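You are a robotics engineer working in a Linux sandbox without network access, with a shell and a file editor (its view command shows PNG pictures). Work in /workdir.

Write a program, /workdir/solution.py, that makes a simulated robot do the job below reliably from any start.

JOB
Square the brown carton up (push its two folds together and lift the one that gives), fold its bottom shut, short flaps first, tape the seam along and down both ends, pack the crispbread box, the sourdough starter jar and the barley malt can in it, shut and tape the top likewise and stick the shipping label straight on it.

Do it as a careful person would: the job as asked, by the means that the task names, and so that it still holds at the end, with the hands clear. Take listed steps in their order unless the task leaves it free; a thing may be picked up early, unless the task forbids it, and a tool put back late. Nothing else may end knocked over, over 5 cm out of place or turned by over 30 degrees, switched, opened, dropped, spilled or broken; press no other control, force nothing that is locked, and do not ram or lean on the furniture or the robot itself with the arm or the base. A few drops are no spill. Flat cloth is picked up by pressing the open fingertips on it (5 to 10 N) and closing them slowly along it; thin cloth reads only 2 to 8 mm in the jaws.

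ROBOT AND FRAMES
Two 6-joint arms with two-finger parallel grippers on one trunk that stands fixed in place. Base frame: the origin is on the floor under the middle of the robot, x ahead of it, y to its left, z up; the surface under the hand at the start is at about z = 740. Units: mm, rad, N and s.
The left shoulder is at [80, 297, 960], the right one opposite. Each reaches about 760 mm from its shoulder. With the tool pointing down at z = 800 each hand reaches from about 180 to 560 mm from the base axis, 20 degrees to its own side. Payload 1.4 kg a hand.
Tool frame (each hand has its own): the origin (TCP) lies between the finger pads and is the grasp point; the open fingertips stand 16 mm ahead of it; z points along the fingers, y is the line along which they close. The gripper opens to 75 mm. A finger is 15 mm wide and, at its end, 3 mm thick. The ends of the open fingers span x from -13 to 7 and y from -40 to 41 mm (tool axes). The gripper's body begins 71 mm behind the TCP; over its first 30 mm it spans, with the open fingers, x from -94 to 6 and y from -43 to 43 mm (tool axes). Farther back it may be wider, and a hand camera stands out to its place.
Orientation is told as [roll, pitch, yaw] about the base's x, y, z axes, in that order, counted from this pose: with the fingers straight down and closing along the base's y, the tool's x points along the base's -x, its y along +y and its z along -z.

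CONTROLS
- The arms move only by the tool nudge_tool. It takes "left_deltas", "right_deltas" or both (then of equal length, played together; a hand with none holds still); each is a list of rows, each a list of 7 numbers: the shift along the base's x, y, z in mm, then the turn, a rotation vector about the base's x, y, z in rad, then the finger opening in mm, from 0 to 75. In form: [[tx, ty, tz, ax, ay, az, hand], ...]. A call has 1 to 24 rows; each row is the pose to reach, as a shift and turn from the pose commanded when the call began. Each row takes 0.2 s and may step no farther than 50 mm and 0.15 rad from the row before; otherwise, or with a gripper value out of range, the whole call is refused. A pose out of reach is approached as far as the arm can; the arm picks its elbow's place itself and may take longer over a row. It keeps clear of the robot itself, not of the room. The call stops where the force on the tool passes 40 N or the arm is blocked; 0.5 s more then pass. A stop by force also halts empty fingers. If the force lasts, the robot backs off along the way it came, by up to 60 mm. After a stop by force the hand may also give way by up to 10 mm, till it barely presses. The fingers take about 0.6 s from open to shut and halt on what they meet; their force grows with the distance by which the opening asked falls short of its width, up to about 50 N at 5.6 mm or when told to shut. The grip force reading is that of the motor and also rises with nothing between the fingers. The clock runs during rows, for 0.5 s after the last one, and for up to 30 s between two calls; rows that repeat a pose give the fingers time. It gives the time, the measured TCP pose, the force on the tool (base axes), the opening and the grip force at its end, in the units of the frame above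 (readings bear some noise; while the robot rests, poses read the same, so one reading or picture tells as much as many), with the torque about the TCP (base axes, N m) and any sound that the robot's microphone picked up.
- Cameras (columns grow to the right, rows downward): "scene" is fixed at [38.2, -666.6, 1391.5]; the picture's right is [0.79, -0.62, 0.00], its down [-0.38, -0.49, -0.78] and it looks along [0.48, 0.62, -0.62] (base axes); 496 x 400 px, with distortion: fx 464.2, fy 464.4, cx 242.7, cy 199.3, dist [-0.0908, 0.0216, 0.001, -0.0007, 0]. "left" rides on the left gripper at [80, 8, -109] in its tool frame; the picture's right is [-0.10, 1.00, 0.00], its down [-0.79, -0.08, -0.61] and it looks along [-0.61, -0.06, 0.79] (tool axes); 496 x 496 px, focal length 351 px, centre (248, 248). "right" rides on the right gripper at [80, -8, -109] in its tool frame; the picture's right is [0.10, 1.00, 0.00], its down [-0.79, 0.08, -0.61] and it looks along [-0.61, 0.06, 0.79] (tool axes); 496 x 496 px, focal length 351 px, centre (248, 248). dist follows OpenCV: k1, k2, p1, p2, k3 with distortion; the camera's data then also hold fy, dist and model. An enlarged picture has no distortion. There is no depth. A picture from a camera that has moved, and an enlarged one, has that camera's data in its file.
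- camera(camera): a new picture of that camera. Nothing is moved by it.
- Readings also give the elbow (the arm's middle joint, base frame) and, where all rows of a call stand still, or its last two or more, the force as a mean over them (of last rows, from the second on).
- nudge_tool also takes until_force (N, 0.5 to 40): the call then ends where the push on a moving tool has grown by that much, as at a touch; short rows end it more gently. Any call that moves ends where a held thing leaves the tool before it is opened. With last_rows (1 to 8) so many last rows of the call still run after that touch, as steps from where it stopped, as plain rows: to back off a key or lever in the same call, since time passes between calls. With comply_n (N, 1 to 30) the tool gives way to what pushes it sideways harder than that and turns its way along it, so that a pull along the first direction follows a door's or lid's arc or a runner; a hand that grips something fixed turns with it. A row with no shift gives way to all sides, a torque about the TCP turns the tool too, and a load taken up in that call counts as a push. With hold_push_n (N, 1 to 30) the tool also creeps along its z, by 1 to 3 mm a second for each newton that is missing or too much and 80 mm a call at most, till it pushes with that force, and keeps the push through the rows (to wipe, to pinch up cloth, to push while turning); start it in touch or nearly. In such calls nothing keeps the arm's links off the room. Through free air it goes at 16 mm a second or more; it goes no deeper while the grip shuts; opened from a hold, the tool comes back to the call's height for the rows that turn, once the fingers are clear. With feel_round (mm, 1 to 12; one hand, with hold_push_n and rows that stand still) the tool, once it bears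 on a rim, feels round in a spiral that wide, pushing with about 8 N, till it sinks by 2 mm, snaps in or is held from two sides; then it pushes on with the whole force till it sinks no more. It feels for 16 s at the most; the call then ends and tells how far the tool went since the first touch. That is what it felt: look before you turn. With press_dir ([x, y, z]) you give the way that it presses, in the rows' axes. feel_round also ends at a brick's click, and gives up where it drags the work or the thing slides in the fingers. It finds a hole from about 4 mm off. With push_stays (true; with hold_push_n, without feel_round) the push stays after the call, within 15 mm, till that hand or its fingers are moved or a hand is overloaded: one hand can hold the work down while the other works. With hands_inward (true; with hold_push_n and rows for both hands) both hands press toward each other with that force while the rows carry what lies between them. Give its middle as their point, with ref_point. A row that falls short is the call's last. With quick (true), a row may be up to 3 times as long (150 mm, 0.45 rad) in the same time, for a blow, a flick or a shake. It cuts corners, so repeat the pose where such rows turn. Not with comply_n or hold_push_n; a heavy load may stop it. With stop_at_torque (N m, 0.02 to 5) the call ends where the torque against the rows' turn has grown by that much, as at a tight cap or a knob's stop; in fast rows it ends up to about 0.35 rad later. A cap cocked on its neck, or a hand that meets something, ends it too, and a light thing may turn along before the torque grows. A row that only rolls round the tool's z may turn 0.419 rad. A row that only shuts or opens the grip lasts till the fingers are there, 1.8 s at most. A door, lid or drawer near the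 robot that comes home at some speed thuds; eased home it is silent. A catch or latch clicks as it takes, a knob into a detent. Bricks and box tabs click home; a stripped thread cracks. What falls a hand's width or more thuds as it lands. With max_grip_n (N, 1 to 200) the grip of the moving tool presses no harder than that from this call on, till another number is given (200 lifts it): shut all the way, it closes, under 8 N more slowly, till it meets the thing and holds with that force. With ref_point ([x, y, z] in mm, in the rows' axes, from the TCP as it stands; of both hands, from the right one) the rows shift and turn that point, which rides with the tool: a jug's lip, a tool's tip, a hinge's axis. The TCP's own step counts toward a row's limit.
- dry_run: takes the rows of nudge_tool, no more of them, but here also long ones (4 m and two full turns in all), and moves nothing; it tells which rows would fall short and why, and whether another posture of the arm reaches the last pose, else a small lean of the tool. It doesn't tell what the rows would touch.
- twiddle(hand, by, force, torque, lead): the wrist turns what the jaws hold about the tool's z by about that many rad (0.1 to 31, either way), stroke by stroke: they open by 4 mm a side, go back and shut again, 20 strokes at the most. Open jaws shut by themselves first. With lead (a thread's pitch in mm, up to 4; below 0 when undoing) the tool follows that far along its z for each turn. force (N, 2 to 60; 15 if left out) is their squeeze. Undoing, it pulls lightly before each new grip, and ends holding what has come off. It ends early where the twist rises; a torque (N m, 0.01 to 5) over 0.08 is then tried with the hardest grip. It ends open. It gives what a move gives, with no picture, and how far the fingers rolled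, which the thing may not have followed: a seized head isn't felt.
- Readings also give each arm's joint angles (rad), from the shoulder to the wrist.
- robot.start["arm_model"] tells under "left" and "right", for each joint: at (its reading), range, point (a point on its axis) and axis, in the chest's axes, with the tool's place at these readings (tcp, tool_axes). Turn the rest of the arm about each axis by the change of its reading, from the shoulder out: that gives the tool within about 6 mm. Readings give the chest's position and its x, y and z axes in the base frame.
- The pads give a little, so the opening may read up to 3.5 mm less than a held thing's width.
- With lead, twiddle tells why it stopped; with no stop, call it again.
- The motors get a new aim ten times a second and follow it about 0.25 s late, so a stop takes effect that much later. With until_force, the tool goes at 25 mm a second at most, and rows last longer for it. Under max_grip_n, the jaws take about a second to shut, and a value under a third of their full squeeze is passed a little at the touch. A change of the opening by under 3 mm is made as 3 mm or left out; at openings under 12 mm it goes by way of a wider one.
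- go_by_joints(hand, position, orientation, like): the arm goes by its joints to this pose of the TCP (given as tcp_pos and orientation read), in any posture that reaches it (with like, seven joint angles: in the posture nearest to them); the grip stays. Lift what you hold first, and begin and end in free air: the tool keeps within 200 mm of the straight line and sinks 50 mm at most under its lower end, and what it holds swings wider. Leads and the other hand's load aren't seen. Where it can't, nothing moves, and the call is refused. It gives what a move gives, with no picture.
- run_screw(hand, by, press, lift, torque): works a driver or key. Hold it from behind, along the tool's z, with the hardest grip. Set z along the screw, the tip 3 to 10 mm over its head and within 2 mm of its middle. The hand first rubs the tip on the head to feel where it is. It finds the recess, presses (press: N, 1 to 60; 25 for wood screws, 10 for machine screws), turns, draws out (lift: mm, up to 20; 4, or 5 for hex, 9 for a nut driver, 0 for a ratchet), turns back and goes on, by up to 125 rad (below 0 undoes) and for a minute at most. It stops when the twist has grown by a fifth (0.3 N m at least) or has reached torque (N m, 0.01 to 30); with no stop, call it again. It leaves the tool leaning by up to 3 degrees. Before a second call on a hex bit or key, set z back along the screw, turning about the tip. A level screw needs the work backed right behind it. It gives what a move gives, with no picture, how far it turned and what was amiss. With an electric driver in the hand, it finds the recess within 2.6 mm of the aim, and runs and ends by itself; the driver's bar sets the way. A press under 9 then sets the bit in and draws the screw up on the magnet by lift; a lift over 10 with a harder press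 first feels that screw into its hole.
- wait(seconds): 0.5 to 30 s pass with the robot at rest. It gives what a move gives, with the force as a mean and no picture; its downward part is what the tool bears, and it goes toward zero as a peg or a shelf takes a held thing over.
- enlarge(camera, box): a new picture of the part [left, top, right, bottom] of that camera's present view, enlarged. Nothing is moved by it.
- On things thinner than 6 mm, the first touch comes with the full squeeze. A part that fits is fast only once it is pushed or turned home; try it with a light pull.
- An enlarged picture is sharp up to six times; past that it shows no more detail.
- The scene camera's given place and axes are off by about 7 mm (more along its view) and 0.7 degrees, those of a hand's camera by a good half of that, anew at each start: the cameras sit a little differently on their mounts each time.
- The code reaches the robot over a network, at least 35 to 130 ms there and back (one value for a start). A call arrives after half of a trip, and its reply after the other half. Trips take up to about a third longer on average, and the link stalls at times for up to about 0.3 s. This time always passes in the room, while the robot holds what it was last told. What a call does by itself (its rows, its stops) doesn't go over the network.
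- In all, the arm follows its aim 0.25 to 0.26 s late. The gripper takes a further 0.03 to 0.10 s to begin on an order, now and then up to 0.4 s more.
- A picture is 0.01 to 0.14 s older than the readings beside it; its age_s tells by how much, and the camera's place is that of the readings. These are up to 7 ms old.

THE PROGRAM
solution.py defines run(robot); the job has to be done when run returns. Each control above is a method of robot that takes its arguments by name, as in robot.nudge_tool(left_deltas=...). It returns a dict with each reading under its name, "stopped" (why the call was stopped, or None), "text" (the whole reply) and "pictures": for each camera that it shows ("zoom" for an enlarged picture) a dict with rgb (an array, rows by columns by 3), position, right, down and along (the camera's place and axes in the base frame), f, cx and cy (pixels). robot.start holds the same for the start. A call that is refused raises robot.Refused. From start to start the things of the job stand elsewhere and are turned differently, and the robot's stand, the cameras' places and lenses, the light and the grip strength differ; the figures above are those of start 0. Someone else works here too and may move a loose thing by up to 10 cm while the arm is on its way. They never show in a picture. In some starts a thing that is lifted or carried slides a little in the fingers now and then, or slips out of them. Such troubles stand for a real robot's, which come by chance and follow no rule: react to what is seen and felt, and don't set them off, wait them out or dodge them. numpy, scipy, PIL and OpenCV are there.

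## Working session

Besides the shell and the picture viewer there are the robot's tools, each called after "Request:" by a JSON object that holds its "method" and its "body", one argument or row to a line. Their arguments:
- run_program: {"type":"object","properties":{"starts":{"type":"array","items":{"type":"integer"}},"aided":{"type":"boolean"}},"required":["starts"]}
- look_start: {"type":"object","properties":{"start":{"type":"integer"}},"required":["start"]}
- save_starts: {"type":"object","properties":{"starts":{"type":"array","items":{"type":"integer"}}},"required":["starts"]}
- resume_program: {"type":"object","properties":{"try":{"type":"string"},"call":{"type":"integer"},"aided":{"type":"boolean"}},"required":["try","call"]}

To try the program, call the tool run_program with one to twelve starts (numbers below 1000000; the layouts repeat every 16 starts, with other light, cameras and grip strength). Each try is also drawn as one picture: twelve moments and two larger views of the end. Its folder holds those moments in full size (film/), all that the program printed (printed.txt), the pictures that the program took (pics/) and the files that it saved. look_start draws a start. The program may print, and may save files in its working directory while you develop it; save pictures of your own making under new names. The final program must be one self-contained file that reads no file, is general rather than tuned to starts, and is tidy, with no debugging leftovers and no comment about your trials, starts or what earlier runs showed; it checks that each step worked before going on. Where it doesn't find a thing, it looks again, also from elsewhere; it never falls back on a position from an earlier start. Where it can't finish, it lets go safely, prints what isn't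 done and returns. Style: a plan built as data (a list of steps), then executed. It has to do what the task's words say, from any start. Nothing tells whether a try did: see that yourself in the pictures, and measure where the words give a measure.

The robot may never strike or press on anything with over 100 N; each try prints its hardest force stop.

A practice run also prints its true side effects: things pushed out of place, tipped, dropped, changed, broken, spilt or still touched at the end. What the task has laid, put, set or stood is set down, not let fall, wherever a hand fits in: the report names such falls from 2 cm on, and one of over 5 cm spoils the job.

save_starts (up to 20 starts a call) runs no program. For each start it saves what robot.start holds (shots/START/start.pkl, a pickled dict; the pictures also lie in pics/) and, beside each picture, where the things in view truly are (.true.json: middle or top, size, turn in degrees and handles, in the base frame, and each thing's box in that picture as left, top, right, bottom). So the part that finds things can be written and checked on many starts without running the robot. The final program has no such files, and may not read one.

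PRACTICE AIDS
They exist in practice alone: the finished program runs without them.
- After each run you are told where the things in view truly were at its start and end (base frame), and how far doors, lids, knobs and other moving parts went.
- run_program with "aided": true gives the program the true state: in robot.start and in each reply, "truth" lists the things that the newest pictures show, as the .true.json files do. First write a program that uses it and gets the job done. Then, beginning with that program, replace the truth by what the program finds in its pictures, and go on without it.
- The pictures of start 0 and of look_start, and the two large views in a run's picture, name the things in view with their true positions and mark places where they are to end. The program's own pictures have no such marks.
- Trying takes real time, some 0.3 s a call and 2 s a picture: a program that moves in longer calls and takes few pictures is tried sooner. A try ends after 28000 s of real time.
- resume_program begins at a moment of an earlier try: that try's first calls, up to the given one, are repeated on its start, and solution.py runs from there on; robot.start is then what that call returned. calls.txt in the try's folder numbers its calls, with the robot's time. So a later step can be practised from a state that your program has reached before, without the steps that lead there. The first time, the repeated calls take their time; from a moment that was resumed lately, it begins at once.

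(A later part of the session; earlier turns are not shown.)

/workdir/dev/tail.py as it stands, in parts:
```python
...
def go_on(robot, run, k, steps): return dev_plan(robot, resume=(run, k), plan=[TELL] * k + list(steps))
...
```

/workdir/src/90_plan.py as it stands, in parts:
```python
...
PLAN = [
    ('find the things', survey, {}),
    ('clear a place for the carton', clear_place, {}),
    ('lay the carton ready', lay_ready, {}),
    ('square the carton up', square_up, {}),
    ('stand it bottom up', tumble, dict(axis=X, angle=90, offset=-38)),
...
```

```bash
cd /workdir; for s in 0 1 2 3; do echo "--- $s"; awk '/^== step 5/,/^== step 8/' runs/083_start$s/log.txt | cut -c1-260; done
```

```text
--- 0
== step 5 after call 103 clock 190.1 real 341 fold the short bottom flaps
[104]  l tip=[383.2 53.4 1036.7] e=[0.8 -1.7 7.1] eR=[-0.6 -0.9 -0.2] F=[1.2 -1.3 -0.2] gap=62.9
[104]  r tip=[390.0 -101.5 1010.4] e=[-0.8 -1.9 -0.6] eR=[-0.2 0.2 -0.1] F=[4.5 2.5 0.8] gap=63.0
[108] see carton [438.3 1.1 865.7] yaw -81.5 fold 80 flaps [[0, 0, 0, 0], [0, 0, 0, 0]] | err [-1.0 -0.2 -0.3] 0.5deg fold 80  m=0.64 moved 0
[109]  l tip=[399.4 97.4 896.5] e=[3.0 6.0 -4.6] eR=[1.4 0.0 0.4] F=[0.9 -1.1 5.4] gap=63.0
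[109]  r tip=[426.0 -87.3 898.0] e=[-3.9 -0.0 -3.0] eR=[-0.6 1.1 -0.2] F=[0.0 3.2 4.9] gap=63.2
[110]  l tip=[396.5 109.0 866.1] e=[-0.5 0.1 5.4] eR=[0.1 -0.0 0.1] F=[-0.4 -0.7 0.7] gap=9.4
[110]  r tip=[430.7 -104.8 867.7] e=[1.1 0.3 7.0] eR=[0.2 -0.0 0.1] F=[0.1 0.3 -0.2] gap=9.3
[115] see carton [440.4 4.2 865.7] yaw -84.9 fold 87 flaps [[0, 95, 0, 95], [0, 0, 0, 0]] | err [-0.9 0.9 -0.3] 0.5deg fold 87 lb=96 rb=96 m=0.85 moved 4
== step 6 after call 115 clock 214.3 real 391 turn it for the tape gun
[117]  r tip=[365.6 -57.1 1028.6] e=[-1.2 -1.3 -0.8] eR=[-0.1 0.1 0.0] F=[4.2 2.9 2.4] gap=50.6
[120] see carton [440.1 4.1 865.7] yaw -85.1 fold 87 flaps [[0, 95, 0, 95], [0, 0, 0, 0]] | err [-1.2 0.9 -0.3] 0.3deg fold 87 lb=96 rb=96 m=0.97 moved 0
[126] see carton [449.7 34.2 865.7] yaw -147.4 fold 87 flaps [[0, 95, 0, 95], [0, 0, 0, 0]] | err [-1.6 0.3 -0.3] 0.6deg fold 87 lb=91 rb=90 m=0.94 moved 0
== step 7 after call 126 clock 240.8 real 434 fold the long bottom flaps
[127]  l tip=[381.0 129.2 1008.4] e=[0.2 -0.8 -2.7] eR=[0.1 0.2 -0.3] F=[-2.0 1.0 -2.0] gap=0.0
[127]  r tip=[362.6 -44.0 1012.1] e=[2.5 -0.9 1.0] eR=[-0.0 -0.2 0.1] F=[-1.9 -2.2 -1.8] gap=0.0
[131] see carton [449.5 33.9 865.7] yaw -147.5 fold 87 flaps [[0, 95, 0, 95], [0, 0, 0, 0]] | err [-1.9 0.0 -0.3] 0.6deg fold 87 lb=91 rb=90 m=0.94 moved 0
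[134]  l tip=[383.5 98.5 955.9] e=[2.3 -2.7 4.2] eR=[-0.3 -0.9 -0.0] F=[2.6 -2.0 0.8] gap=0.0
[134]  r tip=[443.5 -4.2 925.8] e=[3.8 -0.5 5.2] eR=[0.7 -1.0 -0.4] F=[-1.0 0.0 15.3] gap=0.0
[137]  l tip=[419.2 38.0 922.2] e=[2.1 -6.7 1.9] eR=[-1.6 -0.3 0.1] F=[3.3 -4.5 11.4] gap=0.0
[137]  r tip=[437.8 2.0 924.4] e=[-1.4 5.3 3.7] eR=[2.1 -0.3 1.6] F=[0.5 2.3 18.1] gap=0.0
[140]  l tip=[390.3 85.5 994.8] e=[-0.2 -1.2 -0.6] eR=[0.0 -0.2 -0.3] F=[-1.3 -1.3 -4.3] gap=0.0
[140]  r tip=[469.2 -45.2 997.2] e=[2.9 0.2 1.8] eR=[0.1 -0.8 -0.3] F=[-6.7 -1.5 -2.6] gap=0.0
[144] see carton [452.8 32.0 865.7] yaw -149.4 fold 89 flaps [[51, 95, 54, 95], [0, 0, 0, 0]] | err [-1.2 1.8 -0.3] 0.4deg fold 89 bb=53 fb=50 lb=91 rb=90 m=0.93 moved 4
== step 8 after call 144 clock 273.3 real 502 fetch the tape gun
--- 1
== step 5 after call 92 clock 170.6 real 310 fold the short bottom flaps
[93]  l tip=[382.5 55.3 1033.8] e=[0.2 0.1 4.3] eR=[-0.1 -0.6 -0.5] F=[-0.6 0.2 -2.6] gap=61.6
[93]  r tip=[390.4 -100.0 1011.8] e=[-0.5 -0.5 0.7] eR=[0.0 -0.3 0.0] F=[4.4 1.4 1.8] gap=62.4
[97] see carton [440.3 -0.0 865.7] yaw -82.6 fold 80 flaps [[0, 0, 0, 0], [0, 0, 0, 0]] | err [2.0 -0.7 -0.3] 0.1deg fold 80  m=0.64 moved 0
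[98]  l tip=[404.5 97.5 896.7] e=[4.0 6.5 -4.5] eR=[1.8 -0.4 1.0] F=[1.9 -0.2 4.7] gap=61.6
[98]  r tip=[424.2 -91.0 898.1] e=[-5.7 -2.3 -2.9] eR=[-1.2 1.3 -0.0] F=[2.0 2.6 5.7] gap=62.6
[99]  l tip=[402.2 103.9 864.6] e=[1.0 -4.3 3.9] eR=[-1.0 -0.1 -0.2] F=[-0.7 0.8 0.6] gap=24.2
[99]  r tip=[428.3 -100.4 869.4] e=[-1.2 5.5 8.7] eR=[1.3 -0.1 0.5] F=[0.7 0.6 -0.4] gap=26.4
[104] see carton [439.5 2.3 865.7] yaw -84.5 fold 87 flaps [[0, 95, 0, 95], [0, 0, 0, 0]] | err [2.2 -0.5 -0.3] 0.2deg fold 87 lb=86 rb=83 m=0.77 moved 2
== step 6 after call 104 clock 193.2 real 351 turn it for the tape gun
[106]  r tip=[368.6 -56.4 1031.0] e=[-0.0 0.1 1.5] eR=[0.3 -0.5 0.4] F=[4.5 1.7 3.1] gap=49.6
[109] see carton [439.7 1.7 865.7] yaw -84.6 fold 88 flaps [[0, 95, 0, 95], [0, 0, 0, 0]] | err [2.3 -1.1 -0.3] 0.3deg fold 87 lb=86 rb=83 m=0.89 moved 1
[115] see carton [450.9 32.9 865.7] yaw -146.8 fold 87 flaps [[0, 95, 0, 95], [0, 0, 0, 0]] | err [0.5 -1.4 -0.3] 0.5deg fold 87 lb=86 rb=83 m=0.89 moved 1
== step 7 after call 115 clock 219.7 real 396 fold the long bottom flaps
[116]  l tip=[381.3 127.5 1011.0] e=[0.5 -2.5 -0.0] eR=[-0.0 0.2 -0.5] F=[-3.8 1.7 -2.2] gap=57.0
[116]  r tip=[361.0 -43.3 1012.7] e=[0.9 -0.3 1.6] eR=[0.1 -0.4 0.3] F=[3.4 3.2 2.0] gap=50.8
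[120] see carton [450.6 33.0 865.7] yaw -146.8 fold 87 flaps [[0, 95, 0, 95], [0, 0, 0, 0]] | err [0.2 -1.3 -0.3] 0.5deg fold 87 lb=86 rb=83 m=0.91 moved 0
[123]  l tip=[383.1 98.5 953.8] e=[1.6 -1.4 2.3] eR=[-0.3 -0.3 -0.3] F=[2.2 -3.1 0.7] gap=0.0
[123]  r tip=[445.6 -4.2 925.0] e=[4.6 0.3 4.5] eR=[0.5 -1.3 -0.3] F=[-0.1 0.4 15.4] gap=0.0
[126]  l tip=[363.1 86.1 856.3] e=[-51.7 39.8 -61.5] eR=[11.0 14.3 -1.3] F=[3.4 -3.8 -0.9] gap=0.0
[126]  r tip=[429.6 -12.3 895.4] e=[-10.5 -7.5 -24.0] eR=[-2.1 3.7 0.5] F=[2.2 2.1 13.2] gap=0.0
[129]  l tip=[391.9 83.7 995.9] e=[0.8 -1.7 0.5] eR=[-0.3 -0.5 -0.4] F=[-0.5 -0.7 -3.6] gap=0.0
[129]  r tip=[468.8 -46.3 994.3] e=[0.8 -0.4 -1.1] eR=[0.0 -0.5 -0.1] F=[-8.1 -1.9 -3.3] gap=0.0
[133] see carton [468.8 -24.0 865.7] yaw -145.7 fold 89 flaps [[64, 95, 53, 95], [0, 0, 0, 0]] | err [0.9 -1.2 -0.3] 0.3deg fold 89 bb=53 bt=3 lb=87 rb=88 m=0.61 moved 60
== step 8 after call 133 clock 247.6 real 450 fetch the tape gun
--- 2
== step 5 after call 102 clock 193.6 real 348 fold the short bottom flaps
[103]  l tip=[380.2 56.0 1030.0] e=[-2.0 0.7 0.6] eR=[0.2 0.0 -0.6] F=[3.8 -3.4 2.5] gap=62.9
[103]  r tip=[390.5 -101.4 1010.1] e=[-0.4 -1.7 -0.9] eR=[-0.4 -0.2 -0.3] F=[5.0 2.0 3.3] gap=63.2
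[107] see carton [445.1 0.4 865.7] yaw -85.7 fold 84 flaps [[0, 0, 0, 0], [0, 0, 0, 0]] | err [-0.1 0.2 -0.3] 0.2deg fold 84  m=0.66 moved 0
[108]  l tip=[412.8 97.1 895.1] e=[1.5 5.6 -6.1] eR=[1.6 0.3 1.0] F=[0.5 -1.6 4.5] gap=63.2
[108]  r tip=[425.0 -92.3 896.5] e=[-3.7 -3.0 -4.6] eR=[-1.1 0.9 -0.3] F=[2.9 2.4 5.2] gap=63.2
[109]  l tip=[411.0 107.4 864.0] e=[-0.6 -1.5 3.3] eR=[-0.2 0.4 -0.1] F=[0.1 0.5 -1.0] gap=14.6
[109]  r tip=[428.5 -105.3 868.8] e=[-0.2 1.5 8.0] eR=[0.4 -0.5 -0.0] F=[0.6 -0.6 1.1] gap=13.9
[114] see carton [443.2 1.7 865.7] yaw -85.7 fold 87 flaps [[0, 95, 0, 95], [0, 0, 0, 0]] | err [-0.1 -0.3 -0.3] 0.3deg fold 87 lb=94 rb=95 m=0.82 moved 2
== step 6 after call 114 clock 217.0 real 394 turn it for the tape gun
[116]  r tip=[371.9 -56.1 1030.6] e=[-1.2 -0.4 1.1] eR=[0.2 0.1 0.3] F=[4.5 2.5 3.1] gap=55.1
[119] see carton [443.5 1.6 865.7] yaw -86.3 fold 87 flaps [[0, 95, 0, 95], [0, 0, 0, 0]] | err [0.2 -0.5 -0.3] 0.3deg fold 87 lb=94 rb=95 m=0.95 moved 0
[125] see carton [450.9 30.9 865.7] yaw -147.3 fold 87 flaps [[0, 95, 0, 95], [0, 0, 0, 0]] | err [-0.5 -0.4 -0.3] 0.0deg fold 87 lb=88 rb=87 m=0.83 moved 3
== step 7 after call 125 clock 240.2 real 434 fold the long bottom flaps
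[126]  l tip=[382.8 128.6 1012.7] e=[1.9 -1.4 1.6] eR=[-0.0 -0.3 -0.6] F=[-2.1 2.3 -1.0] gap=0.0
[126]  r tip=[361.2 -44.7 1012.1] e=[1.2 -1.6 1.0] eR=[-0.2 -0.1 -0.0] F=[-4.0 -2.7 -2.0] gap=0.0
[130] see carton [450.6 30.8 865.7] yaw -147.2 fold 87 flaps [[0, 95, 0, 95], [0, 0, 0, 0]] | err [-0.8 -0.6 -0.3] 0.0deg fold 87 lb=88 rb=87 m=0.91 moved 0
[133]  l tip=[385.7 97.8 953.9] e=[3.2 -0.4 2.4] eR=[-0.2 -0.7 0.1] F=[2.6 -2.6 1.1] gap=0.0
[133]  r tip=[443.3 -7.1 924.0] e=[2.8 -0.2 3.5] eR=[0.7 -1.3 0.1] F=[0.3 0.7 14.6] gap=0.0
[136]  l tip=[423.1 34.7 923.3] e=[4.4 -7.0 2.8] eR=[-1.8 -0.8 0.3] F=[3.1 -3.8 11.9] gap=0.0
[136]  r tip=[437.9 0.5 924.1] e=[-2.1 7.0 3.3] eR=[2.5 -0.4 1.9] F=[-0.8 1.7 18.3] gap=0.0
[139]  l tip=[393.0 82.4 996.5] e=[1.3 -1.2 1.1] eR=[-0.0 -0.2 -0.2] F=[-0.2 -1.2 -3.2] gap=0.0
[139]  r tip=[467.2 -46.2 995.7] e=[0.0 2.3 0.3] eR=[0.5 -0.4 0.2] F=[-6.3 -1.4 -1.7] gap=0.0
[143] see carton [455.8 27.6 865.7] yaw -149.4 fold 89 flaps [[51, 95, 54, 95], [0, 0, 0, 0]] | err [-0.2 0.9 -0.3] 0.1deg fold 89 bb=53 fb=50 lb=88 rb=88 m=0.94 moved 6
== step 8 after call 143 clock 273.8 real 504 fetch the tape gun
--- 3
== step 5 after call 93 clock 168.1 real 305 fold the short bottom flaps
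[94]  l tip=[384.3 55.8 1032.8] e=[2.0 0.6 3.3] eR=[0.0 -0.6 -0.3] F=[1.5 -1.7 -1.2] gap=62.3
[94]  r tip=[391.3 -100.0 1009.7] e=[0.4 -0.4 -1.3] eR=[-0.2 -0.1 -0.3] F=[4.1 2.3 3.0] gap=63.2
[98] see carton [447.9 -1.5 865.7] yaw -89.5 fold 89 flaps [[0, 0, 0, 0], [0, 0, 0, 0]] | err [0.6 1.5 -0.3] 0.0deg fold 89  m=0.72 moved 0
[99]  l tip=[420.7 96.0 895.3] e=[-0.8 6.5 -5.9] eR=[1.5 0.3 0.9] F=[0.1 -1.4 4.8] gap=62.6
[99]  r tip=[424.3 -95.4 896.4] e=[0.2 -3.5 -4.8] eR=[-1.0 0.2 -0.7] F=[0.6 1.5 5.8] gap=63.2
[100]  l tip=[420.4 108.0 867.7] e=[-1.5 0.9 7.0] eR=[0.2 0.0 -0.0] F=[-0.5 0.6 -1.0] gap=9.6
[100]  r tip=[423.0 -110.0 865.3] e=[-1.0 -0.5 4.6] eR=[-0.1 -0.1 -0.4] F=[-1.5 -1.6 -0.5] gap=9.9
[105] see carton [446.1 -0.6 865.7] yaw -89.7 fold 87 flaps [[0, 95, 0, 95], [0, 0, 0, 0]] | err [1.8 2.0 -0.3] 0.3deg fold 88 lb=90 rb=90 m=0.83 moved 2
== step 6 after call 105 clock 190.3 real 344 turn it for the tape gun
[107]  r tip=[385.2 -100.0 1011.8] e=[0.8 1.4 0.7] eR=[0.4 -0.2 0.3] F=[4.0 2.9 2.8] gap=50.8
[110] see carton [445.6 -1.2 865.7] yaw -89.9 fold 87 flaps [[0, 95, 0, 95], [0, 0, 0, 0]] | err [1.3 1.4 -0.3] 0.5deg fold 88 lb=90 rb=90 m=0.96 moved 1
[116] see carton [448.7 28.7 865.7] yaw -147.4 fold 88 flaps [[0, 95, 0, 95], [0, 0, 0, 0]] | err [0.3 1.3 -0.3] 0.1deg fold 87 lb=90 rb=90 m=0.88 moved 5
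== step 7 after call 116 clock 215.7 real 389 fold the long bottom flaps
[117]  l tip=[381.7 128.2 1010.3] e=[0.8 -1.8 -0.8] eR=[-0.1 0.0 -0.5] F=[-3.6 2.3 -2.4] gap=0.0
[117]  r tip=[362.5 -46.9 1011.2] e=[2.4 -3.7 0.2] eR=[-0.6 -0.1 -0.0] F=[-4.0 -2.4 -2.7] gap=0.0
[121] see carton [448.2 28.5 865.7] yaw -147.5 fold 87 flaps [[0, 95, 0, 95], [0, 0, 0, 0]] | err [-0.2 1.2 -0.3] 0.2deg fold 87 lb=90 rb=90 m=0.91 moved 0
[124]  l tip=[382.1 93.0 954.4] e=[1.9 -2.9 2.8] eR=[-0.5 -0.8 -0.3] F=[3.7 -3.5 0.8] gap=0.0
[124]  r tip=[439.4 -7.0 924.4] e=[1.1 2.1 3.9] eR=[0.7 -0.9 -0.2] F=[-0.5 0.2 15.7] gap=0.0
[127]  l tip=[369.6 77.4 869.1] e=[-43.7 35.9 -49.1] eR=[9.1 11.9 -1.2] F=[1.3 -1.3 1.3] gap=0.0
[127]  r tip=[422.8 -17.8 894.7] e=[-14.5 -8.3 -24.6] eR=[-2.1 4.7 0.5] F=[-1.0 1.7 14.5] gap=0.0
[130]  l tip=[389.5 79.8 995.3] e=[0.1 -1.4 -0.0] eR=[-0.2 -0.0 -0.6] F=[-1.1 -0.2 -4.1] gap=0.0
[130]  r tip=[464.3 -50.3 995.7] e=[-0.4 0.6 0.3] eR=[0.2 -0.0 -0.1] F=[-6.9 -1.4 -3.0] gap=0.0
[134] see carton [466.2 -28.7 865.7] yaw -148.2 fold 88 flaps [[58, 95, 53, 95], [0, 0, 0, 0]] | err [0.4 2.8 -0.3] 0.1deg fold 88 bb=53 bt=4 lb=90 rb=91 m=0.59 moved 60
== step 8 after call 134 clock 248.2 real 448 fetch the tape gun
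```

```bash
cd /workdir; ls runs/083_start1 | head -50 | tr '\n' ' '; echo; sed -n '96,128p' runs/083_start1/calls.txt | cut -c1-200; grep -n "gap=" runs/083_start1/log.txt | awk '{print $1,$2,$NF}' | tr '\n' ';' | cut -c1-2500
```

```text
calls.txt film film.png log.txt pics printed.txt see032.jpg see042.jpg see046.jpg see051.jpg see060.jpg see065.jpg see079.jpg see085.jpg see092.jpg see097.jpg see104.jpg see109.jpg see115.jpg see120.jpg see133.jpg see138.jpg see144.jpg see152.jpg see163.jpg see166.jpg see168.jpg solution.py step0.pkl step1.pkl step2.pkl step3.pkl step4.pkl step5.pkl step6.pkl step7.pkl step8.pkl step9.pkl 
96 176.0 s camera
97 176.1 s enlarge
98 182.6 s nudge_tool
99 185.6 s nudge_tool
100 189.0 s nudge_tool
101 193.2 s nudge_tool
102 193.3 s camera
103 193.4 s camera
104 193.5 s enlarge
105 197.9 s nudge_tool
106 200.3 s nudge_tool
107 205.3 s nudge_tool
108 205.4 s camera
109 205.5 s enlarge
110 213.8 s nudge_tool
111 216.4 s nudge_tool
112 219.7 s nudge_tool
113 219.7 s camera
114 219.8 s camera
115 219.9 s enlarge
116 221.4 s nudge_tool
117 225.2 s nudge_tool
118 225.3 s camera
119 225.4 s camera
120 225.4 s enlarge
121 229.2 s nudge_tool
122 230.6 s nudge_tool
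123 232.0 s nudge_tool
124 236.8 s nudge_tool
125 237.8 s nudge_tool
126 238.6 s nudge_tool
127 239.6 s nudge_tool
128 240.6 s nudge_tool
11:[33] r gap=75.0;12:[34] r gap=53.6;13:[35] r gap=52.4;14:[38] r gap=52.4;15:[39] r gap=75.0;16:[40] r gap=75.0;20:[47] l gap=0.0;21:[47] r gap=60.2;23:[52] l gap=0.0;24:[52] r gap=0.0;25:[53] l gap=0.0;26:[53] r gap=0.0;27:[54] l gap=0.0;28:[54] r gap=0.0;29:[56] l gap=0.0;30:[56] r gap=0.0;33:[61] l gap=0.0;34:[61] r gap=58.4;36:[66] l gap=0.0;37:[66] r gap=39.0;38:[67] l gap=0.0;39:[67] r gap=39.4;40:[69] l gap=0.0;41:[69] r gap=40.4;42:[70] l gap=0.0;43:[70] r gap=39.8;44:[75] l gap=0.0;45:[75] r gap=39.0;48:[80] l gap=0.0;49:[80] r gap=0.0;51:[88] l gap=0.0;52:[88] r gap=0.0;55:[93] l gap=61.6;56:[93] r gap=62.4;58:[98] l gap=61.6;59:[98] r gap=62.6;60:[99] l gap=24.2;61:[99] r gap=26.4;64:[106] r gap=49.6;68:[116] l gap=57.0;69:[116] r gap=50.8;71:[123] l gap=0.0;72:[123] r gap=0.0;73:[126] l gap=0.0;74:[126] r gap=0.0;75:[129] l gap=0.0;76:[129] r gap=0.0;79:[135] r gap=60.0;81:[139] r gap=60.0;82:[140] r gap=21.8;83:[142] r gap=21.8;86:[147] l gap=59.6;89:[153] l gap=59.6;90:[154] l gap=59.6;91:[155] l gap=59.6;92:[156] l gap=21.8;93:[158] l gap=21.8;94:[158] r gap=59.8;95:[159] r gap=59.8;101:[172] r gap=49.6;102:[174] l gap=21.8;103:[176] l gap=21.8;104:[178] l gap=21.8;105:[182] r gap=49.6;106:[183] r gap=0.0;107:[186] l gap=21.8;112:[190] r gap=0.0;114:[191] l gap=21.8;116:[193] l gap=21.8;117:[194] l gap=21.8;125:[201] l gap=21.8;
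```

```bash
cd /workdir; cat dev/build; cat > dev/exp.py <<'E'
def run(robot):
    go_on(robot, '083_start3', 7, [SPLIT, PLAN[7]])
E
dev/build; cat dev/s
```

```text
#!/usr/bin/env python3
"""build [final] : src/*.py (+ dev/tail.py + dev/exp.py) -> solution.py"""
import glob, sys
s=''.join(open(f).read() for f in sorted(glob.glob('/workdir/src/*.py')))
if 'final' not in sys.argv: s+=open('/workdir/dev/tail.py').read()+open('/workdir/dev/exp.py').read()
open('/workdir/solution.py','w').write(s); compile(s,'solution.py','exec'); print(s.count('\n'),'lines')
2202 lines
#!/bin/bash
# short log
W=220 /workdir/dev/l $1 | sed 's/ eR=\[[^]]*\]//; s/ex\[[^]]*\] //; s/ey\[  *-\?[01]  *-\?[01] *-\?100\] //; s/bbf=9[01]?\? fbf=9[01]?\? lbf=9[01]?\? //; s/rbf=9[01]?\? \?//; s/flaps \[\[.*\]\] //; s/bb=9[01]?\? //; s/fb=9[01]?\? //; s/lb=9[01]?\? //; s/rb=9[01]?\? //' | cut -c1-${W:-180}
```

Request:
{"method": "resume_program", "body": {
  "try": "083_start3",
  "call": 116,
  "aided": true
}}

```text
start 3: the program ran to its end; ended at 258 s after 33 calls; force stops 0; side effects: none; picture: runs/084_start3/film.png
truly, at the start (base frame, mm): brown carton middle [447.0, 54.0, 742.0], turned -78.0 degrees; crispbread box middle [525.0, 353.0, 773.0], turned 63.0 degrees; brown carton inside top [404.0, 44.0, 818.0], turned -78.0 degrees; sourdough starter jar middle [387.0, -283.0, 776.0], turned -125.0 degrees; barley malt can middle [420.0, -404.0, 775.0], turned -34.0 degrees; shipping label middle [682.0, 290.0, 815.0], turned -84.0 degrees; brown carton left bottom flap middle [357.0, 70.0, 748.0], turned to 0.0 degrees (shut 90.0, open 0.0); brown carton front bottom flap middle [361.0, 34.0, 742.0], turned to 0.0 degrees (shut 90.0, open 0.0);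 brown carton left wall middle [440.0, 88.0, 748.0], turned to 2.0 degrees (shut 90.0, open 0.0); brown carton back bottom flap middle [393.0, -112.0, 751.0], turned to 0.0 degrees (shut 90.0, open 0.0); brown carton right bottom flap middle [404.0, -145.0, 744.0], turned to -0.0 degrees (shut 90.0, open 0.0); brown carton left top flap middle [523.0, 106.0, 748.0], turned to 0.0 degrees (shut 90.0, open 0.0); brown carton back wall middle [480.0, -93.0, 751.0], turned to 178.0 degrees (shut 90.0, open 0.0); brown carton right wall middle [487.0, -127.0, 744.0], turned to 2.0 degrees (shut 90.0, open 0.0); brown carton front top flap middle [534.0, 73.0, 742.0], turned to 0.0 degrees (shut 90.0, open 0.0); brown carton back top flap middle [566.0, -74.0, 751.0], turned to 0.0 degrees (shut 90.0, open 0.0)
truly, at the end (base frame, mm): brown carton middle [429.0, 36.0, 866.0], turned -149.0 degrees; crispbread box middle [525.0, 353.0, 773.0], turned 63.0 degrees; sourdough starter jar middle [344.0, -325.0, 776.0], turned -119.0 degrees; barley malt can middle [420.0, -404.0, 775.0], turned -34.0 degrees; shipping label middle [682.0, 290.0, 815.0], turned -84.0 degrees; brown carton back bottom flap middle [487.0, -72.0, 940.0], turned to 53.5 degrees (shut 90.0, open 0.0); brown carton front bottom flap middle [428.0, 37.0, 955.0], turned to -0.9 degrees (shut 90.0, open 0.0); brown carton right bottom flap middle [403.0, -70.0, 913.0], turned to 90.5 degrees (shut 90.0, open 0.0); brown carton right wall middle [370.0, -88.0, 866.0], turned to 88.0 degrees (shut 90.0, open 0.0); brown carton back wall middle [503.0, -98.0, 866.0], turned to 92.0 degrees (shut 90.0, open 0.0); brown carton left bottom flap middle [529.0, 8.0, 913.0], turned to 90.3 degrees (shut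 90.0, open 0.0); brown carton left wall middle [562.0, 26.0, 866.0], turned to 88.0 degrees (shut 90.0, open 0.0); brown carton right top flap middle [370.0, -88.0, 782.0], turned to -0.0 degrees (shut 90.0, open 0.0); brown carton back top flap middle [502.0, -96.0, 778.0], turned to 3.7 degrees (shut 90.0, open 0.0); brown carton front top flap middle [428.0, 37.0, 778.0], turned to -1.0 degrees (shut 90.0, open 0.0); carton leaflet middle [740.0, -35.0, 873.0], turned -91.0 degrees
truly, parts that move: brown carton left bottom flap turns from 90 (shut) to 0 (open) degrees: 0 at the start, 0 to 172 on the way, 90.3 at the end; brown carton front bottom flap turns from 90 (shut) to 0 (open) degrees: 0 at the start, -1.6 to 13.3 on the way, -0.9 at the end; brown carton left wall turns from 90 (shut) to 0 (open) degrees: 2 at the start, 2 to 122 on the way, 88 at the end; brown carton back bottom flap turns from 90 (shut) to 0 (open) degrees: 0 at the start, -0.8 to 90.9 on the way, 53.5 at the end; brown carton right bottom flap turns from 90 (shut) to 0 (open) degrees: -0 at the start, -0 to 172 on the way, 90.5 at the end; brown carton left top flap turns from 90 (shut) to 0 (open) degrees: 0 at the start, 0 to 1.4 on the way, 1.2 at the end; brown carton back wall turns from 90 (shut) to 0 (open) degrees: 178 at the start, 58 to 178 on the way, 92 at the end; brown carton right wall turns from 90 (shut) to 0 (open) degrees: 2 at the start, 2 to 122 on the way, 88 at the end
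```

```bash
cd /workdir; cut -c1-200 runs/084_start3/log.txt | sed 's/ eR=\[[^]]*\]//; s/ gap=0.0//' | tail -72
```

```text
[118]  l tip=[373.4 109.1 991.8] e=[0.6 2.3 0.3] F=[4.2 -0.1 2.1]
[118]  r tip=[483.5 -73.7 992.2] e=[1.4 2.2 0.8] F=[6.8 1.7 2.3]
[121] see carton [448.2 28.5 865.7] yaw -147.5 fold 87 flaps [[0, 95, 0, 95], [0, 0, 0, 0]] | err [-0.2 1.1 -0.3] 0.2deg fold 87 lb=90 rb=90 m=0.92 moved 1
[122]  l tip=[380.3 97.3 942.8] e=[-1.7 4.5 -3.4] F=[0.3 0.0 2.4]
[122]  r tip=[472.9 -63.1 982.5] e=[1.0 -0.8 0.2] F=[6.2 1.2 2.1]
[122]  true [448.4 27.3 866.0] ex[-84 -54   0] ey[   0    0 -100] yaw -147.3 fold 87 lbf=90 rbf=90
[123]  l tip=[388.3 83.9 946.5] e=[1.2 -1.1 -0.2] F=[-4.6 6.1 -1.6]
[123]  r tip=[463.6 -51.0 982.0] e=[-1.9 1.5 -0.6] F=[6.9 -0.2 0.2]
[123]  true [449.2 26.4 866.0] ex[-86 -52   0] ey[   0    0 -100] yaw -148.8 fold 87 bbf=5 lbf=90 rbf=90
[124]  l tip=[388.8 83.4 946.4] e=[1.7 -1.6 -0.3] F=[-8.1 7.5 -2.3]
[124]  r tip=[458.6 -42.5 981.0] e=[0.2 -1.3 0.6] F=[7.6 -3.8 2.9]
[124]  true [449.8 26.7 866.0] ex[-86 -51   0] ey[   0    0 -100] yaw -149.3 fold 87 bbf=13 fbf=4 lbf=90 rbf=90
[125]  l tip=[388.9 83.2 946.5] e=[1.8 -1.8 -0.2] F=[-6.6 8.3 -1.2]
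[125]  r tip=[452.9 -32.3 977.3] e=[2.4 -3.8 3.8] F=[7.2 -3.0 4.6]
[125]  true [449.8 26.7 866.0] ex[-86 -51   0] ey[   0    0 -100] yaw -149.3 fold 87 bbf=25 fbf=5 lbf=90 rbf=90
[126]  l tip=[389.1 83.1 946.5] e=[2.1 -1.8 -0.2] F=[-6.9 6.8 -1.5]
[126]  r tip=[443.1 -17.1 964.6] e=[-0.9 1.3 2.3] F=[2.6 -3.5 6.0]
[126]  true [449.8 26.7 866.0] ex[-86 -51   0] ey[   0    0 -100] yaw -149.3 fold 87 bbf=46 fbf=5 lbf=90 rbf=90
[127]  l tip=[390.1 82.7 946.6] e=[3.0 -2.3 -0.1] F=[-4.5 5.3 -2.0]
[127]  r tip=[436.8 -6.1 945.6] e=[-3.2 6.3 -3.0] F=[1.9 -1.1 6.2]
[127]  true [450.8 25.7 866.0] ex[-86 -51   0] ey[   0    0 -100] yaw -149.3 fold 87 bbf=69 fbf=5 lbf=90 rbf=90
[128]  l tip=[391.1 82.3 947.5] e=[3.9 -2.6 0.7] F=[-3.0 3.1 -1.1]
[128]  r tip=[434.2 -6.8 925.3] e=[-4.2 3.4 -8.9] F=[2.0 1.1 7.8]
[128]  true [450.3 22.5 866.0] ex[-87 -49   0] ey[   0    0 -100] yaw -150.6 fold 87 bbf=90 lbf=90 rbf=90
[129]  l tip=[391.4 82.6 947.4] e=[4.3 -2.4 0.6] F=[-3.4 2.3 -1.3]
[129]  r tip=[442.5 -10.2 924.1] e=[4.1 -0.9 3.7] F=[-1.1 0.1 14.7]
[129]  true [450.3 22.5 866.0] ex[-87 -49   0] ey[   0    0 -100] yaw -150.6 fold 87 bbf=90 lbf=90 rbf=90
[130]  l tip=[382.0 93.3 955.2] e=[1.9 -2.6 3.6] F=[2.6 -3.4 1.7]
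[130]  true [450.3 22.5 866.0] ex[-87 -49   0] ey[   0    0 -100] yaw -150.6 fold 87 bbf=90 lbf=90 rbf=90
[131]  l tip=[386.9 90.1 983.7] e=[4.5 -2.3 1.2] F=[-2.9 4.3 -2.2]
[131]  r tip=[442.3 -7.5 924.5] e=[4.1 1.6 3.9] F=[-0.5 0.1 17.7]
[131]  true [450.3 22.5 866.0] ex[-87 -49   0] ey[   0    0 -100] yaw -150.6 fold 87 bbf=90 lbf=90 rbf=90
[132]  l tip=[391.8 78.1 985.3] e=[3.4 -4.7 2.7] F=[-5.5 6.5 -2.7]
[132]  r tip=[439.2 -5.7 924.0] e=[1.1 3.3 3.4] F=[0.0 -0.1 16.9]
[132]  true [450.3 21.5 866.0] ex[-87 -49   0] ey[   0    0 -100] yaw -150.6 fold 87 bbf=90 fbf=4 lbf=90 rbf=90
[133]  l tip=[398.1 67.9 983.7] e=[2.3 -3.4 3.2] F=[-7.3 8.2 -1.0]
[133]  r tip=[438.6 -5.1 923.8] e=[0.6 3.9 3.2] F=[0.2 -2.7 18.0]
[133]  true [451.3 20.5 866.0] ex[-87 -49   0] ey[   0    0 -100] yaw -150.6 fold 87 bbf=90 btf=4 fbf=13 lbf=90 rbf=90
[134]  l tip=[416.9 39.0 974.6] e=[12.6 -19.1 0.9] F=[-4.5 5.3 -1.3]
[134]  r tip=[420.3 -14.3 896.8] e=[-16.8 -4.9 -22.7] F=[0.3 1.5 11.2]
[134]  true [466.2 -28.6 866.0] ex[-86 -51   0] ey[   0    0 -100] yaw -149.3 fold 88 bbf=91 btf=8 lbf=96 rbf=110
[135]  l tip=[420.2 36.0 961.7] e=[9.8 -12.4 -0.7] F=[-6.7 8.0 -0.5]
[135]  r tip=[419.0 -15.8 894.5] e=[-18.1 -6.3 -24.8] F=[-0.8 -0.6 14.5]
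[135]  true [466.5 -30.5 866.0] ex[-86 -51   0] ey[   0    0 -100] yaw -149.3 fold 88 bbf=91 btf=8 fbf=4 lbf=96 rbf=111
[136]  l tip=[404.5 35.0 925.2] e=[-8.4 -7.9 -22.7] F=[3.5 -5.0 0.8]
[136]  r tip=[419.4 -16.4 894.5] e=[-17.7 -6.8 -24.8] F=[0.0 -0.4 14.5]
[136]  true [466.5 -30.5 866.0] ex[-86 -51   0] ey[   0    0 -100] yaw -149.3 fold 88 bbf=91 btf=8 lbf=96 rbf=111
[137]  l tip=[402.8 36.3 919.4] e=[-11.8 -4.1 -14.5] F=[2.5 -4.0 4.9]
[137]  r tip=[420.0 -17.3 894.6] e=[-17.1 -7.8 -24.7] F=[-0.8 0.1 13.8]
[137]  true [466.5 -30.5 866.0] ex[-86 -51   0] ey[   0    0 -100] yaw -149.3 fold 88 bbf=91 btf=8 lbf=96 rbf=111
[139]  l tip=[364.4 72.8 869.1] e=[-48.9 31.4 -49.1] F=[0.1 -1.5 1.4]
[139]  r tip=[420.1 -17.7 894.5] e=[-17.0 -8.2 -24.8] F=[-1.7 0.4 14.3]
[139]  true [466.5 -30.5 866.0] ex[-86 -51   0] ey[   0    0 -100] yaw -149.3 fold 88 bbf=91 btf=8 lbf=96 rbf=111
[141]  l tip=[385.8 61.8 887.5] e=[-28.1 20.8 -33.8] F=[-0.5 -0.6 -2.0]
[141]  r tip=[420.7 -20.7 896.3] e=[-16.6 -10.8 -25.4] F=[-0.8 0.8 0.0]
[141]  true [464.6 -32.4 866.0] ex[-86 -51   0] ey[   0    0 -100] yaw -149.3 fold 88 bbf=90 btf=8 lbf=91 rbf=110
[142]  l tip=[400.4 50.7 923.4] e=[-12.1 6.7 -13.9] F=[-0.9 -0.2 -1.9]
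[142]  r tip=[429.6 -14.2 926.3] e=[-10.4 -0.9 -11.1] F=[-0.7 1.4 -2.8]
[142]  true [466.1 -30.7 866.0] ex[-86 -51   0] ey[   0    0 -100] yaw -149.3 fold 88 bbf=62 btf=4 lbf=90 rbf=91
[143]  l tip=[406.1 46.6 949.9] e=[-4.2 -1.5 -0.1] F=[0.0 -0.2 -2.7]
[143]  r tip=[443.4 -17.4 950.4] e=[-0.1 0.4 0.3] F=[0.3 1.0 -2.6]
[143]  true [466.1 -30.7 866.0] ex[-86 -51   0] ey[   0    0 -100] yaw -149.3 fold 88 bbf=54 btf=4 lbf=90 rbf=90
[144]  l tip=[402.7 54.0 964.9] e=[-1.6 -3.8 -0.9] F=[-0.9 -0.8 -3.0]
[144]  r tip=[449.8 -27.0 965.4] e=[0.2 0.4 -0.4] F=[0.4 2.0 -2.8]
[144]  true [466.1 -30.7 866.0] ex[-86 -51   0] ey[   0    0 -100] yaw -149.3 fold 88 bbf=54 btf=4 lbf=90 rbf=90
[145]  l tip=[389.9 78.5 994.8] e=[0.6 -2.7 -0.5] F=[0.1 -0.1 -3.1]
[145]  r tip=[464.5 -50.5 996.3] e=[-0.2 0.4 0.9] F=[-6.8 -1.3 -2.7]
[145]  true [466.1 -30.7 866.0] ex[-86 -51   0] ey[   0    0 -100] yaw -149.3 fold 88 bbf=54 btf=4 lbf=90 rbf=90
[146]  l tip=[374.6 79.1 1029.9] e=[1.3 -1.6 0.4] F=[-4.5 3.8 -3.6] gap=75.0
[146]  r tip=[428.4 -89.1 1011.3] e=[0.3 -0.8 0.3] F=[-6.7 -3.3 -3.5] gap=75.0
[149] see carton [466.5 -28.2 865.7] yaw -149.7 fold 88 flaps [[53, 95, 53, 95], [0, 0, 0, 0]] | err [0.4 2.5 -0.3] 0.4deg fold 88 bb=54 bt=4 lb=90 rb=90 m=0.64 moved 60
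== step 9 after call 149 clock 257.5 real 72 END
```

```bash
cd /workdir; awk '/^== step 15/,/^== step 17/' runs/083_start2/log.txt | cut -c1-230| sed 's/ eR=\[[^]]*\]//'; echo; awk '/^== step 15/,/^== step 17/' runs/083_start0/log.txt | cut -c1-230| sed 's/ eR=\[[^]]*\]//'; cat src/60_goods.py src/85_pack.py
```

```text
== step 15 after call 286 clock 572.1 real 1169 pack the crispbread
[290] see crispbread box [320.8 340.5 773.0] yaw 9.1 | err [-0.2 0.5 0.0] yaw 10.0 tilt 0 m=0.88 moved 1
[291]  l tip=[293.7 337.1 775.0] e=[-1.6 0.7 -0.4] F=[1.1 -0.5 2.8] gap=74.5
[292]  l tip=[294.4 337.3 774.3] e=[-0.9 0.9 -1.1] F=[0.2 -1.1 3.4] gap=47.3
[293]  l tip=[296.1 337.7 807.2] e=[0.6 1.3 1.8] F=[0.0 0.4 -4.5] gap=47.3
[297] see carton [448.6 35.9 792.5] yaw 31.6 fold 89 flaps [[90, 90, 90, 90], [0, 0, 0, 0]] | err [0.4 0.5 0.5] 0.3deg fold 89 bb=90 fb=90 lb=90 rb=90? m=0.85 moved 3
[298]  l tip=[415.9 50.2 831.6] e=[-3.3 1.0 -0.7] F=[0.5 1.4 1.1] gap=47.3
[299]  l tip=[430.3 56.4 790.9] e=[-1.0 -0.1 8.6] F=[1.4 -1.9 10.6] gap=47.3
[300]  l tip=[430.3 56.5 790.8] e=[-1.0 -0.0 8.6] F=[-2.2 -0.3 9.0] gap=56.1
[301]  l tip=[433.1 55.8 844.1] e=[1.7 -0.5 1.7] F=[0.3 0.0 -3.2] gap=56.1
[302]  l tip=[415.4 57.8 978.1] e=[-0.0 2.3 -0.1] F=[4.2 -2.4 1.4] gap=56.1
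== step 16 after call 302 clock 606.5 real 1236 fold the top flaps
[303]  r tip=[272.0 -274.1 985.9] e=[-2.6 0.5 0.6] F=[1.7 2.0 0.9] gap=62.9
[307] see carton [448.3 34.9 792.5] yaw 31.6 fold 90 flaps [[90, 90, 90, 90], [0, 0, 0, 0]] | err [0.0 -0.5 0.5] 0.3deg fold 89 bb=90 fb=90? lb=90 rb=90? m=0.91 moved 1
[308]  l tip=[522.7 96.5 834.7] e=[3.4 -2.4 2.1] F=[-1.5 -2.1 7.3] gap=70.4
[308]  r tip=[385.3 -34.7 821.4] e=[0.6 -0.8 -6.4] F=[1.9 3.1 4.3] gap=63.2
[310]  l tip=[523.1 97.5 836.3] e=[4.5 -1.1 -2.9] F=[-2.2 -2.6 15.2] gap=70.4
[311]  r tip=[373.8 -40.9 794.2] e=[4.2 2.2 6.8] F=[0.6 -0.7 0.5] gap=15.6
[313]  r tip=[386.4 -30.1 937.6] e=[0.9 2.8 3.4] F=[0.3 0.6 -1.6] gap=0.0
[316]  l tip=[524.2 101.5 836.6] e=[5.5 2.5 -2.5] F=[-4.1 -1.2 14.3] gap=70.0
[316]  r tip=[451.4 -15.9 876.8] e=[7.4 -11.0 1.7] F=[2.3 -4.9 8.9] gap=0.0
[319]  l tip=[559.1 147.4 918.6] e=[3.6 1.7 4.3] F=[-8.4 2.2 -2.1] gap=70.0
[321]  r tip=[400.2 -39.5 782.6] e=[-39.6 -36.5 -61.4] F=[-5.4 -2.2 0.2] gap=0.0
[322]  l tip=[555.2 147.8 915.2] e=[0.0 2.1 1.0] F=[-4.7 1.0 -0.4] gap=0.0
[327]  l tip=[366.5 81.7 796.8] e=[-44.2 35.5 -48.3] F=[3.4 -2.4 0.7] gap=0.0
[327]  r tip=[394.6 -41.2 779.1] e=[-44.8 -38.2 -64.7] F=[-1.5 -0.6 0.8] gap=0.0
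[330]  l tip=[388.3 86.2 923.5] e=[1.2 -0.1 1.3] F=[3.9 -2.5 -0.2] gap=0.0
[330]  r tip=[465.9 -41.5 923.7] e=[-1.4 1.5 1.6] F=[-0.6 1.1 -2.4] gap=0.0
[334] see carton [429.2 79.1 792.5] yaw 12.7 fold 89 flaps [[90, 90, 90, 90], [58, 100, 19, 100]] | err [0.2 -0.5 0.5] 0.1deg fold 89 bb=90 bt=18 fb=90 lb=90 lt=88 rb=90? rt=84 m=0.74 moved 48
== step 17 after call 334 clock 673.6 real 1370 fetch the tape gun again

== step 15 after call 285 clock 560.8 real 1149 pack the crispbread
[289] see crispbread box [319.7 378.7 773.0] yaw 15.4 | err [-3.3 -0.3 0.0] yaw 15.0 tilt 0 m=0.89 moved 2
[290]  l tip=[293.0 371.4 775.1] e=[-1.8 -0.5 -0.3] F=[0.1 -1.5 2.6] gap=75.0
[291]  l tip=[295.2 371.3 775.2] e=[0.3 -0.6 -0.3] F=[-3.3 -1.7 0.6] gap=75.0
[292]  l tip=[296.9 371.2 775.6] e=[1.8 -0.6 0.1] F=[-3.6 -1.6 -0.4] gap=47.0
[293]  l tip=[295.6 371.3 805.5] e=[0.6 -0.4 0.0] F=[-0.1 -1.7 -5.2] gap=47.0
  [294] >> stopped in row 7 (left hand): the held thing left the tool; the commanded pose is now the measured one
[1](bench, **plan[k][2])
         ~~~~~~~~~~^^^^^^^^^^^^^^^^^^^^^
  File "solution.py", line 1907, in pack
    approach(bench, lambda carton: [{**over(carton, OVER_FLAPS, 14), other: Way(ASIDE[other])}])
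    ~~~~~~~~^^^^^^^^^^^^^^^^^^^^^^^^^^^^^^^^^^^^^^^^^^^^^^^^^^^^^^^^^^^^^^^^^^^^^^^^^^^^^^^^^^^^
  File "solution.py", line 1467, in approach
    bench.go(stages[0])
    ~~~~~~~~^^^^^^^^^^^
  File "solution.py", line 1198, in go
    arms.run(*stages, {hand: Way(way.pose, way.gap, rest=1) for hand, way in ways.items()})
    ~~~~~~~~^^^^^^^^^^^^^^^^^^^^^^^^^^^^^^^^^^^^^^^^^^^^^^^^^^^^^^^^^^^^^^^^^^^^^^^^^^^^^^^
  File "solution.py", line 2156, in run_stages
    try: _run(self, *stages, **k)
         ~~~~^^^^^^^^^^^^^^^^^^^^
  File "solution.py", line 462, in run
    raise Trouble(reply['stopped'].split(';')[0])
<run_path>.Trouble: stopped in row 7 (left hand): the held thing left the tool



# ---------------------------------------------------------------- taking and setting down

HOVER = 45.0


def backed_off(pose, distance=HOVER):
    return pose.shifted(-distance * pose.R[:, 2])


def hand_for(thing):
    return 'left' if thing.pose.p[1] > 0 else 'right'


def grips_on(thing, leans):
    """Tool poses, in the thing's axes, that take it by its top."""
    yaws, shifts = (range(0, 360, 20), (0,)) if thing.round_one else ((0, 180), (0, -22))
    return [Pose(shift * heading(yaw) + (thing.high[2] - 20) * Z, down(yaw, lean))
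            for lean in leans for yaw in yaws for shift in shifts]


def grip_ease(bench, hand, thing, grip):
    pose = thing.pose * grip
    return bench.ease([{hand: Way(pose, 75)}, {hand: Way(backed_off(pose), 75)}], without=[thing.name])


def take(bench, hand, thing, grip, gap=75.0):
    """Closes the hand on a thing, after a last look from just above it."""
    arms = bench.arms
    for _ in range(4):
        bench.go({hand: Way(backed_off(thing.pose * grip), gap)})
        seen = bench.look(thing, [hand])
        moved, thing = (seen.pose * grip).gap_to(backed_off(arms.aim(hand), -HOVER)), seen
        if moved[0] < 12 and moved[1] < 0.15:
            break
    else:
        raise Trouble(f'the {thing.name} does not stay put')
    if grip_ease(bench, hand, thing, grip) < -8 and thing.name != GUN.name:
        raise Trouble(f'there is no room for the fingers at the {thing.name}')
    pose = thing.pose * grip
    arms.run({hand: Way(backed_off(pose, HOVER - 12), pace=12)}, {hand: Way(pose, pace=10, rest=1)})
    arms.settle(hand)
    arms.grip(hand, 0, max_grip_n=thing.squeeze)
    if abs(arms.opening(hand) + 1.5 - thing.width) > 7:
        raise Trouble(f'the fingers have missed the {thing.name}')
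    bench.hold(hand, thing, arms.pose(hand).inv() * thing.pose)


def set_down(bench, hand, pose, gap=75.0, away=None):
    """Lowers what the hand holds from just above that pose, opens the fingers and draws them away."""
    arms, thing = bench.arms, bench.held[hand]
    tool = pose * thing.pose.inv()
    arms.run({hand: Way(tool.shifted(9 * Z), pace=8)},
             {hand: Way(tool, force=-(1.5 + thing.weight) * Z, at=thing.pose.p, pace=4, rest=2)})
    bench.release(hand, pose)
    arms.run({hand: Way(tool, gap, rest=3)}, letting_go=True)
    arms.run({hand: Way(backed_off(tool, HOVER + 10) if away is None else tool.shifted(away), pace=12)})


def move_aside(bench, thing, spot):
    hand = hand_for(thing)
    goals = [lying(*level(spot, thing.pose.p[2]), yaw)
             for yaw in (range(0, 360, 40) if thing.round_one else bearing(spot - FOOT[hand]) + vec(0, 180))]
    grips = sorted(grips_on(thing, (5, 20)), key=lambda grip: -min(25.0, grip_ease(bench, hand, thing, grip)))[:8]
    grip, goal = max(itertools.product(grips, goals), key=lambda pair: min(
        grip_ease(bench, hand, thing, pair[0]), grip_ease(bench, hand, thing.moved(pair[1]), pair[0]), 25.0)
        - 3 * pair[1].gap_to(thing.pose)[1])
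    take(bench, hand, thing, grip)
    bench.lift(hand, 22)
    bench.go({hand: goal.shifted(22 * Z) * bench.held[hand].pose.inv()}, pace=25)
    set_down(bench, hand, goal)
    bench.look(bench.things[thing.name], [hand])


def clear_place(bench):
    """Chooses where to square the carton up, and moves the goods out of the way of that work."""
    def rehearsal(site):
        stages, carton, track = [], bench.carton, [bench.carton]
        while not lies_ready(carton, site):
            moves, cartons = flat_shift(carton, site)
            stages, carton, track = stages + moves, cartons[-1], track + cartons
        return stages + squaring(carton), track

    def merit(site):
        stages, track = rehearsal(site)
        rim = np.vstack([carton.footprint() for carton in track[3:]] + [level(site, TABLE + 5)])
        free = [off_block(rim, 0, *bench.things[name].block()) for name in (GUN.name, FEEDER.name)]
        free.append(bench.ease(stages, without=['carton'] + [good.name for good in GOODS]) + 10)
        return min(*free, 20.0) - 0.02 * abs(site[1] + 30)

    bench.flat_site = max((bench.site + y * Y for y in range(-110, 51, 20)), key=merit)
    stages, track = rehearsal(bench.flat_site)
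    stages.append({'right': Way(bench.gun_home * GUN_GRIP['right'], 50)})
    balls = np.vstack([np.column_stack([way.pose(on_tool[:, :3]), on_tool[:, 3]]) for stage in stages
                       for hand, way in stage.items() for on_tool in [hand_balls(hand, 40)]])
    swept = [carton.block() for carton in track] + [block(Pose(bench.site), (-200, -220, 0), (200, 260, 200))]

    def freedom(thing, spots):
        others = [other.block() for name, other in bench.things.items() if name not in (thing.name, 'carton')]
        middles, radii = spots[:, None] + thing.balls[:, :3] @ thing.pose.R.T, thing.balls[:, 3]
        return np.min([off_balls(middles, radii, balls[:, :3], balls[:, 3])]
                      + [off_block(middles, radii, *part) for part in swept], 0), \
            np.min([off_block(middles, radii, *part) for part in others], 0)

    for good in sorted(GOODS, key=lambda good: -abs(bench.things[good.name].pose.p[1])):
        thing = bench.things[good.name]
        hand, now = hand_for(thing), freedom(thing, thing.pose.p[None])[0][0]
        if now > 15:
            continue
        spots = np.array([(x, y, thing.pose.p[2]) for x in np.arange(bench.edge + thing.high[0] + 15, 540, 10)
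                          for y in np.arange(bench.ends[0] + 25, bench.ends[1] - 20, 10) if y * SIDE[hand] > 0])
        work, neighbours = freedom(thing.moved(Pose(thing.pose.p)), spots)
        merits = np.minimum(np.minimum(work, 45), neighbours - 5) - 0.03 * np.linalg.norm(spots - thing.pose.p, axis=1)
        if work[np.argmax(merits)] > now + 10:
            move_aside(bench, thing, spots[np.argmax(merits)])


# ---------------------------------------------------------------- packing

ASIDE = mirrored(270, 280, 1000, -50, 15, 0)
OVER_FLAPS = 190.0


def best_taken(bench, hand, thing, grip):
    """Of the turns that leave the thing looking the same, the one that suits the grip best."""
    twins = [thing.moved(thing.pose.turned(Z, angle)) for angle in range(0, 360, thing.period or 15)]
    return max(twins, key=lambda twin: min(30.0, grip_ease(bench, hand, twin, grip))
               - 0.02 * abs(wrap(twin.pose.yaw - bearing(twin.pose.p - FOOT[hand]))))


def pack(bench, good, hand, lean, entry, place, shift=0.0, tilt=0.0):
    """Lowers a good between the flaps at `entry` (x, y, yaw on the carton's floor) and brings it to `place` (x, y).

    Tilted, it gets nearer to a long wall than the fingers could bring it upright.
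    """
    arms, other = bench.arms, OTHER[hand]
    grip = Pose((shift, 0, good.high[2] - 16), down(0, lean))
    bench.go({other: Way(ASIDE[other], 75)})
    take(bench, hand, best_taken(bench, hand, bench.things[good.name], grip), grip)
    bench.lift(hand, 30)

    def over(carton, height, slant=0.0):
        foot = carton.floor() * lying(*entry[:2], height + good.high[0] * sin(slant), entry[2])
        return {hand: Way(foot * Pose(R=turn(Y, -slant)) * Pose(-good.low[2] * Z) * bench.held[hand].pose.inv(), pace=10)}

    approach(bench, lambda carton: [{**over(carton, OVER_FLAPS, 14), other: Way(ASIDE[other])}])
    floor, ways_in = bench.carton.floor(), [over(bench.carton, *station) for station in ((OVER_FLAPS, 14), (115,), (50,))]
    arms.run(*ways_in)
    goal = floor * lying(*place, -good.low[2], entry[2])
    edge = floor((place[0], place[1] - np.sign(tilt) * good.high[1], 0))
    set_down(bench, hand, goal.turned(floor.R[:, 0], tilt, edge), good.width + 8, 60 * Z)
    bench.packed[good.name] = bench.things.pop(good.name).moved(bench.carton.pose.inv() * goal)
    arms.run(*ways_in[1::-1])
```

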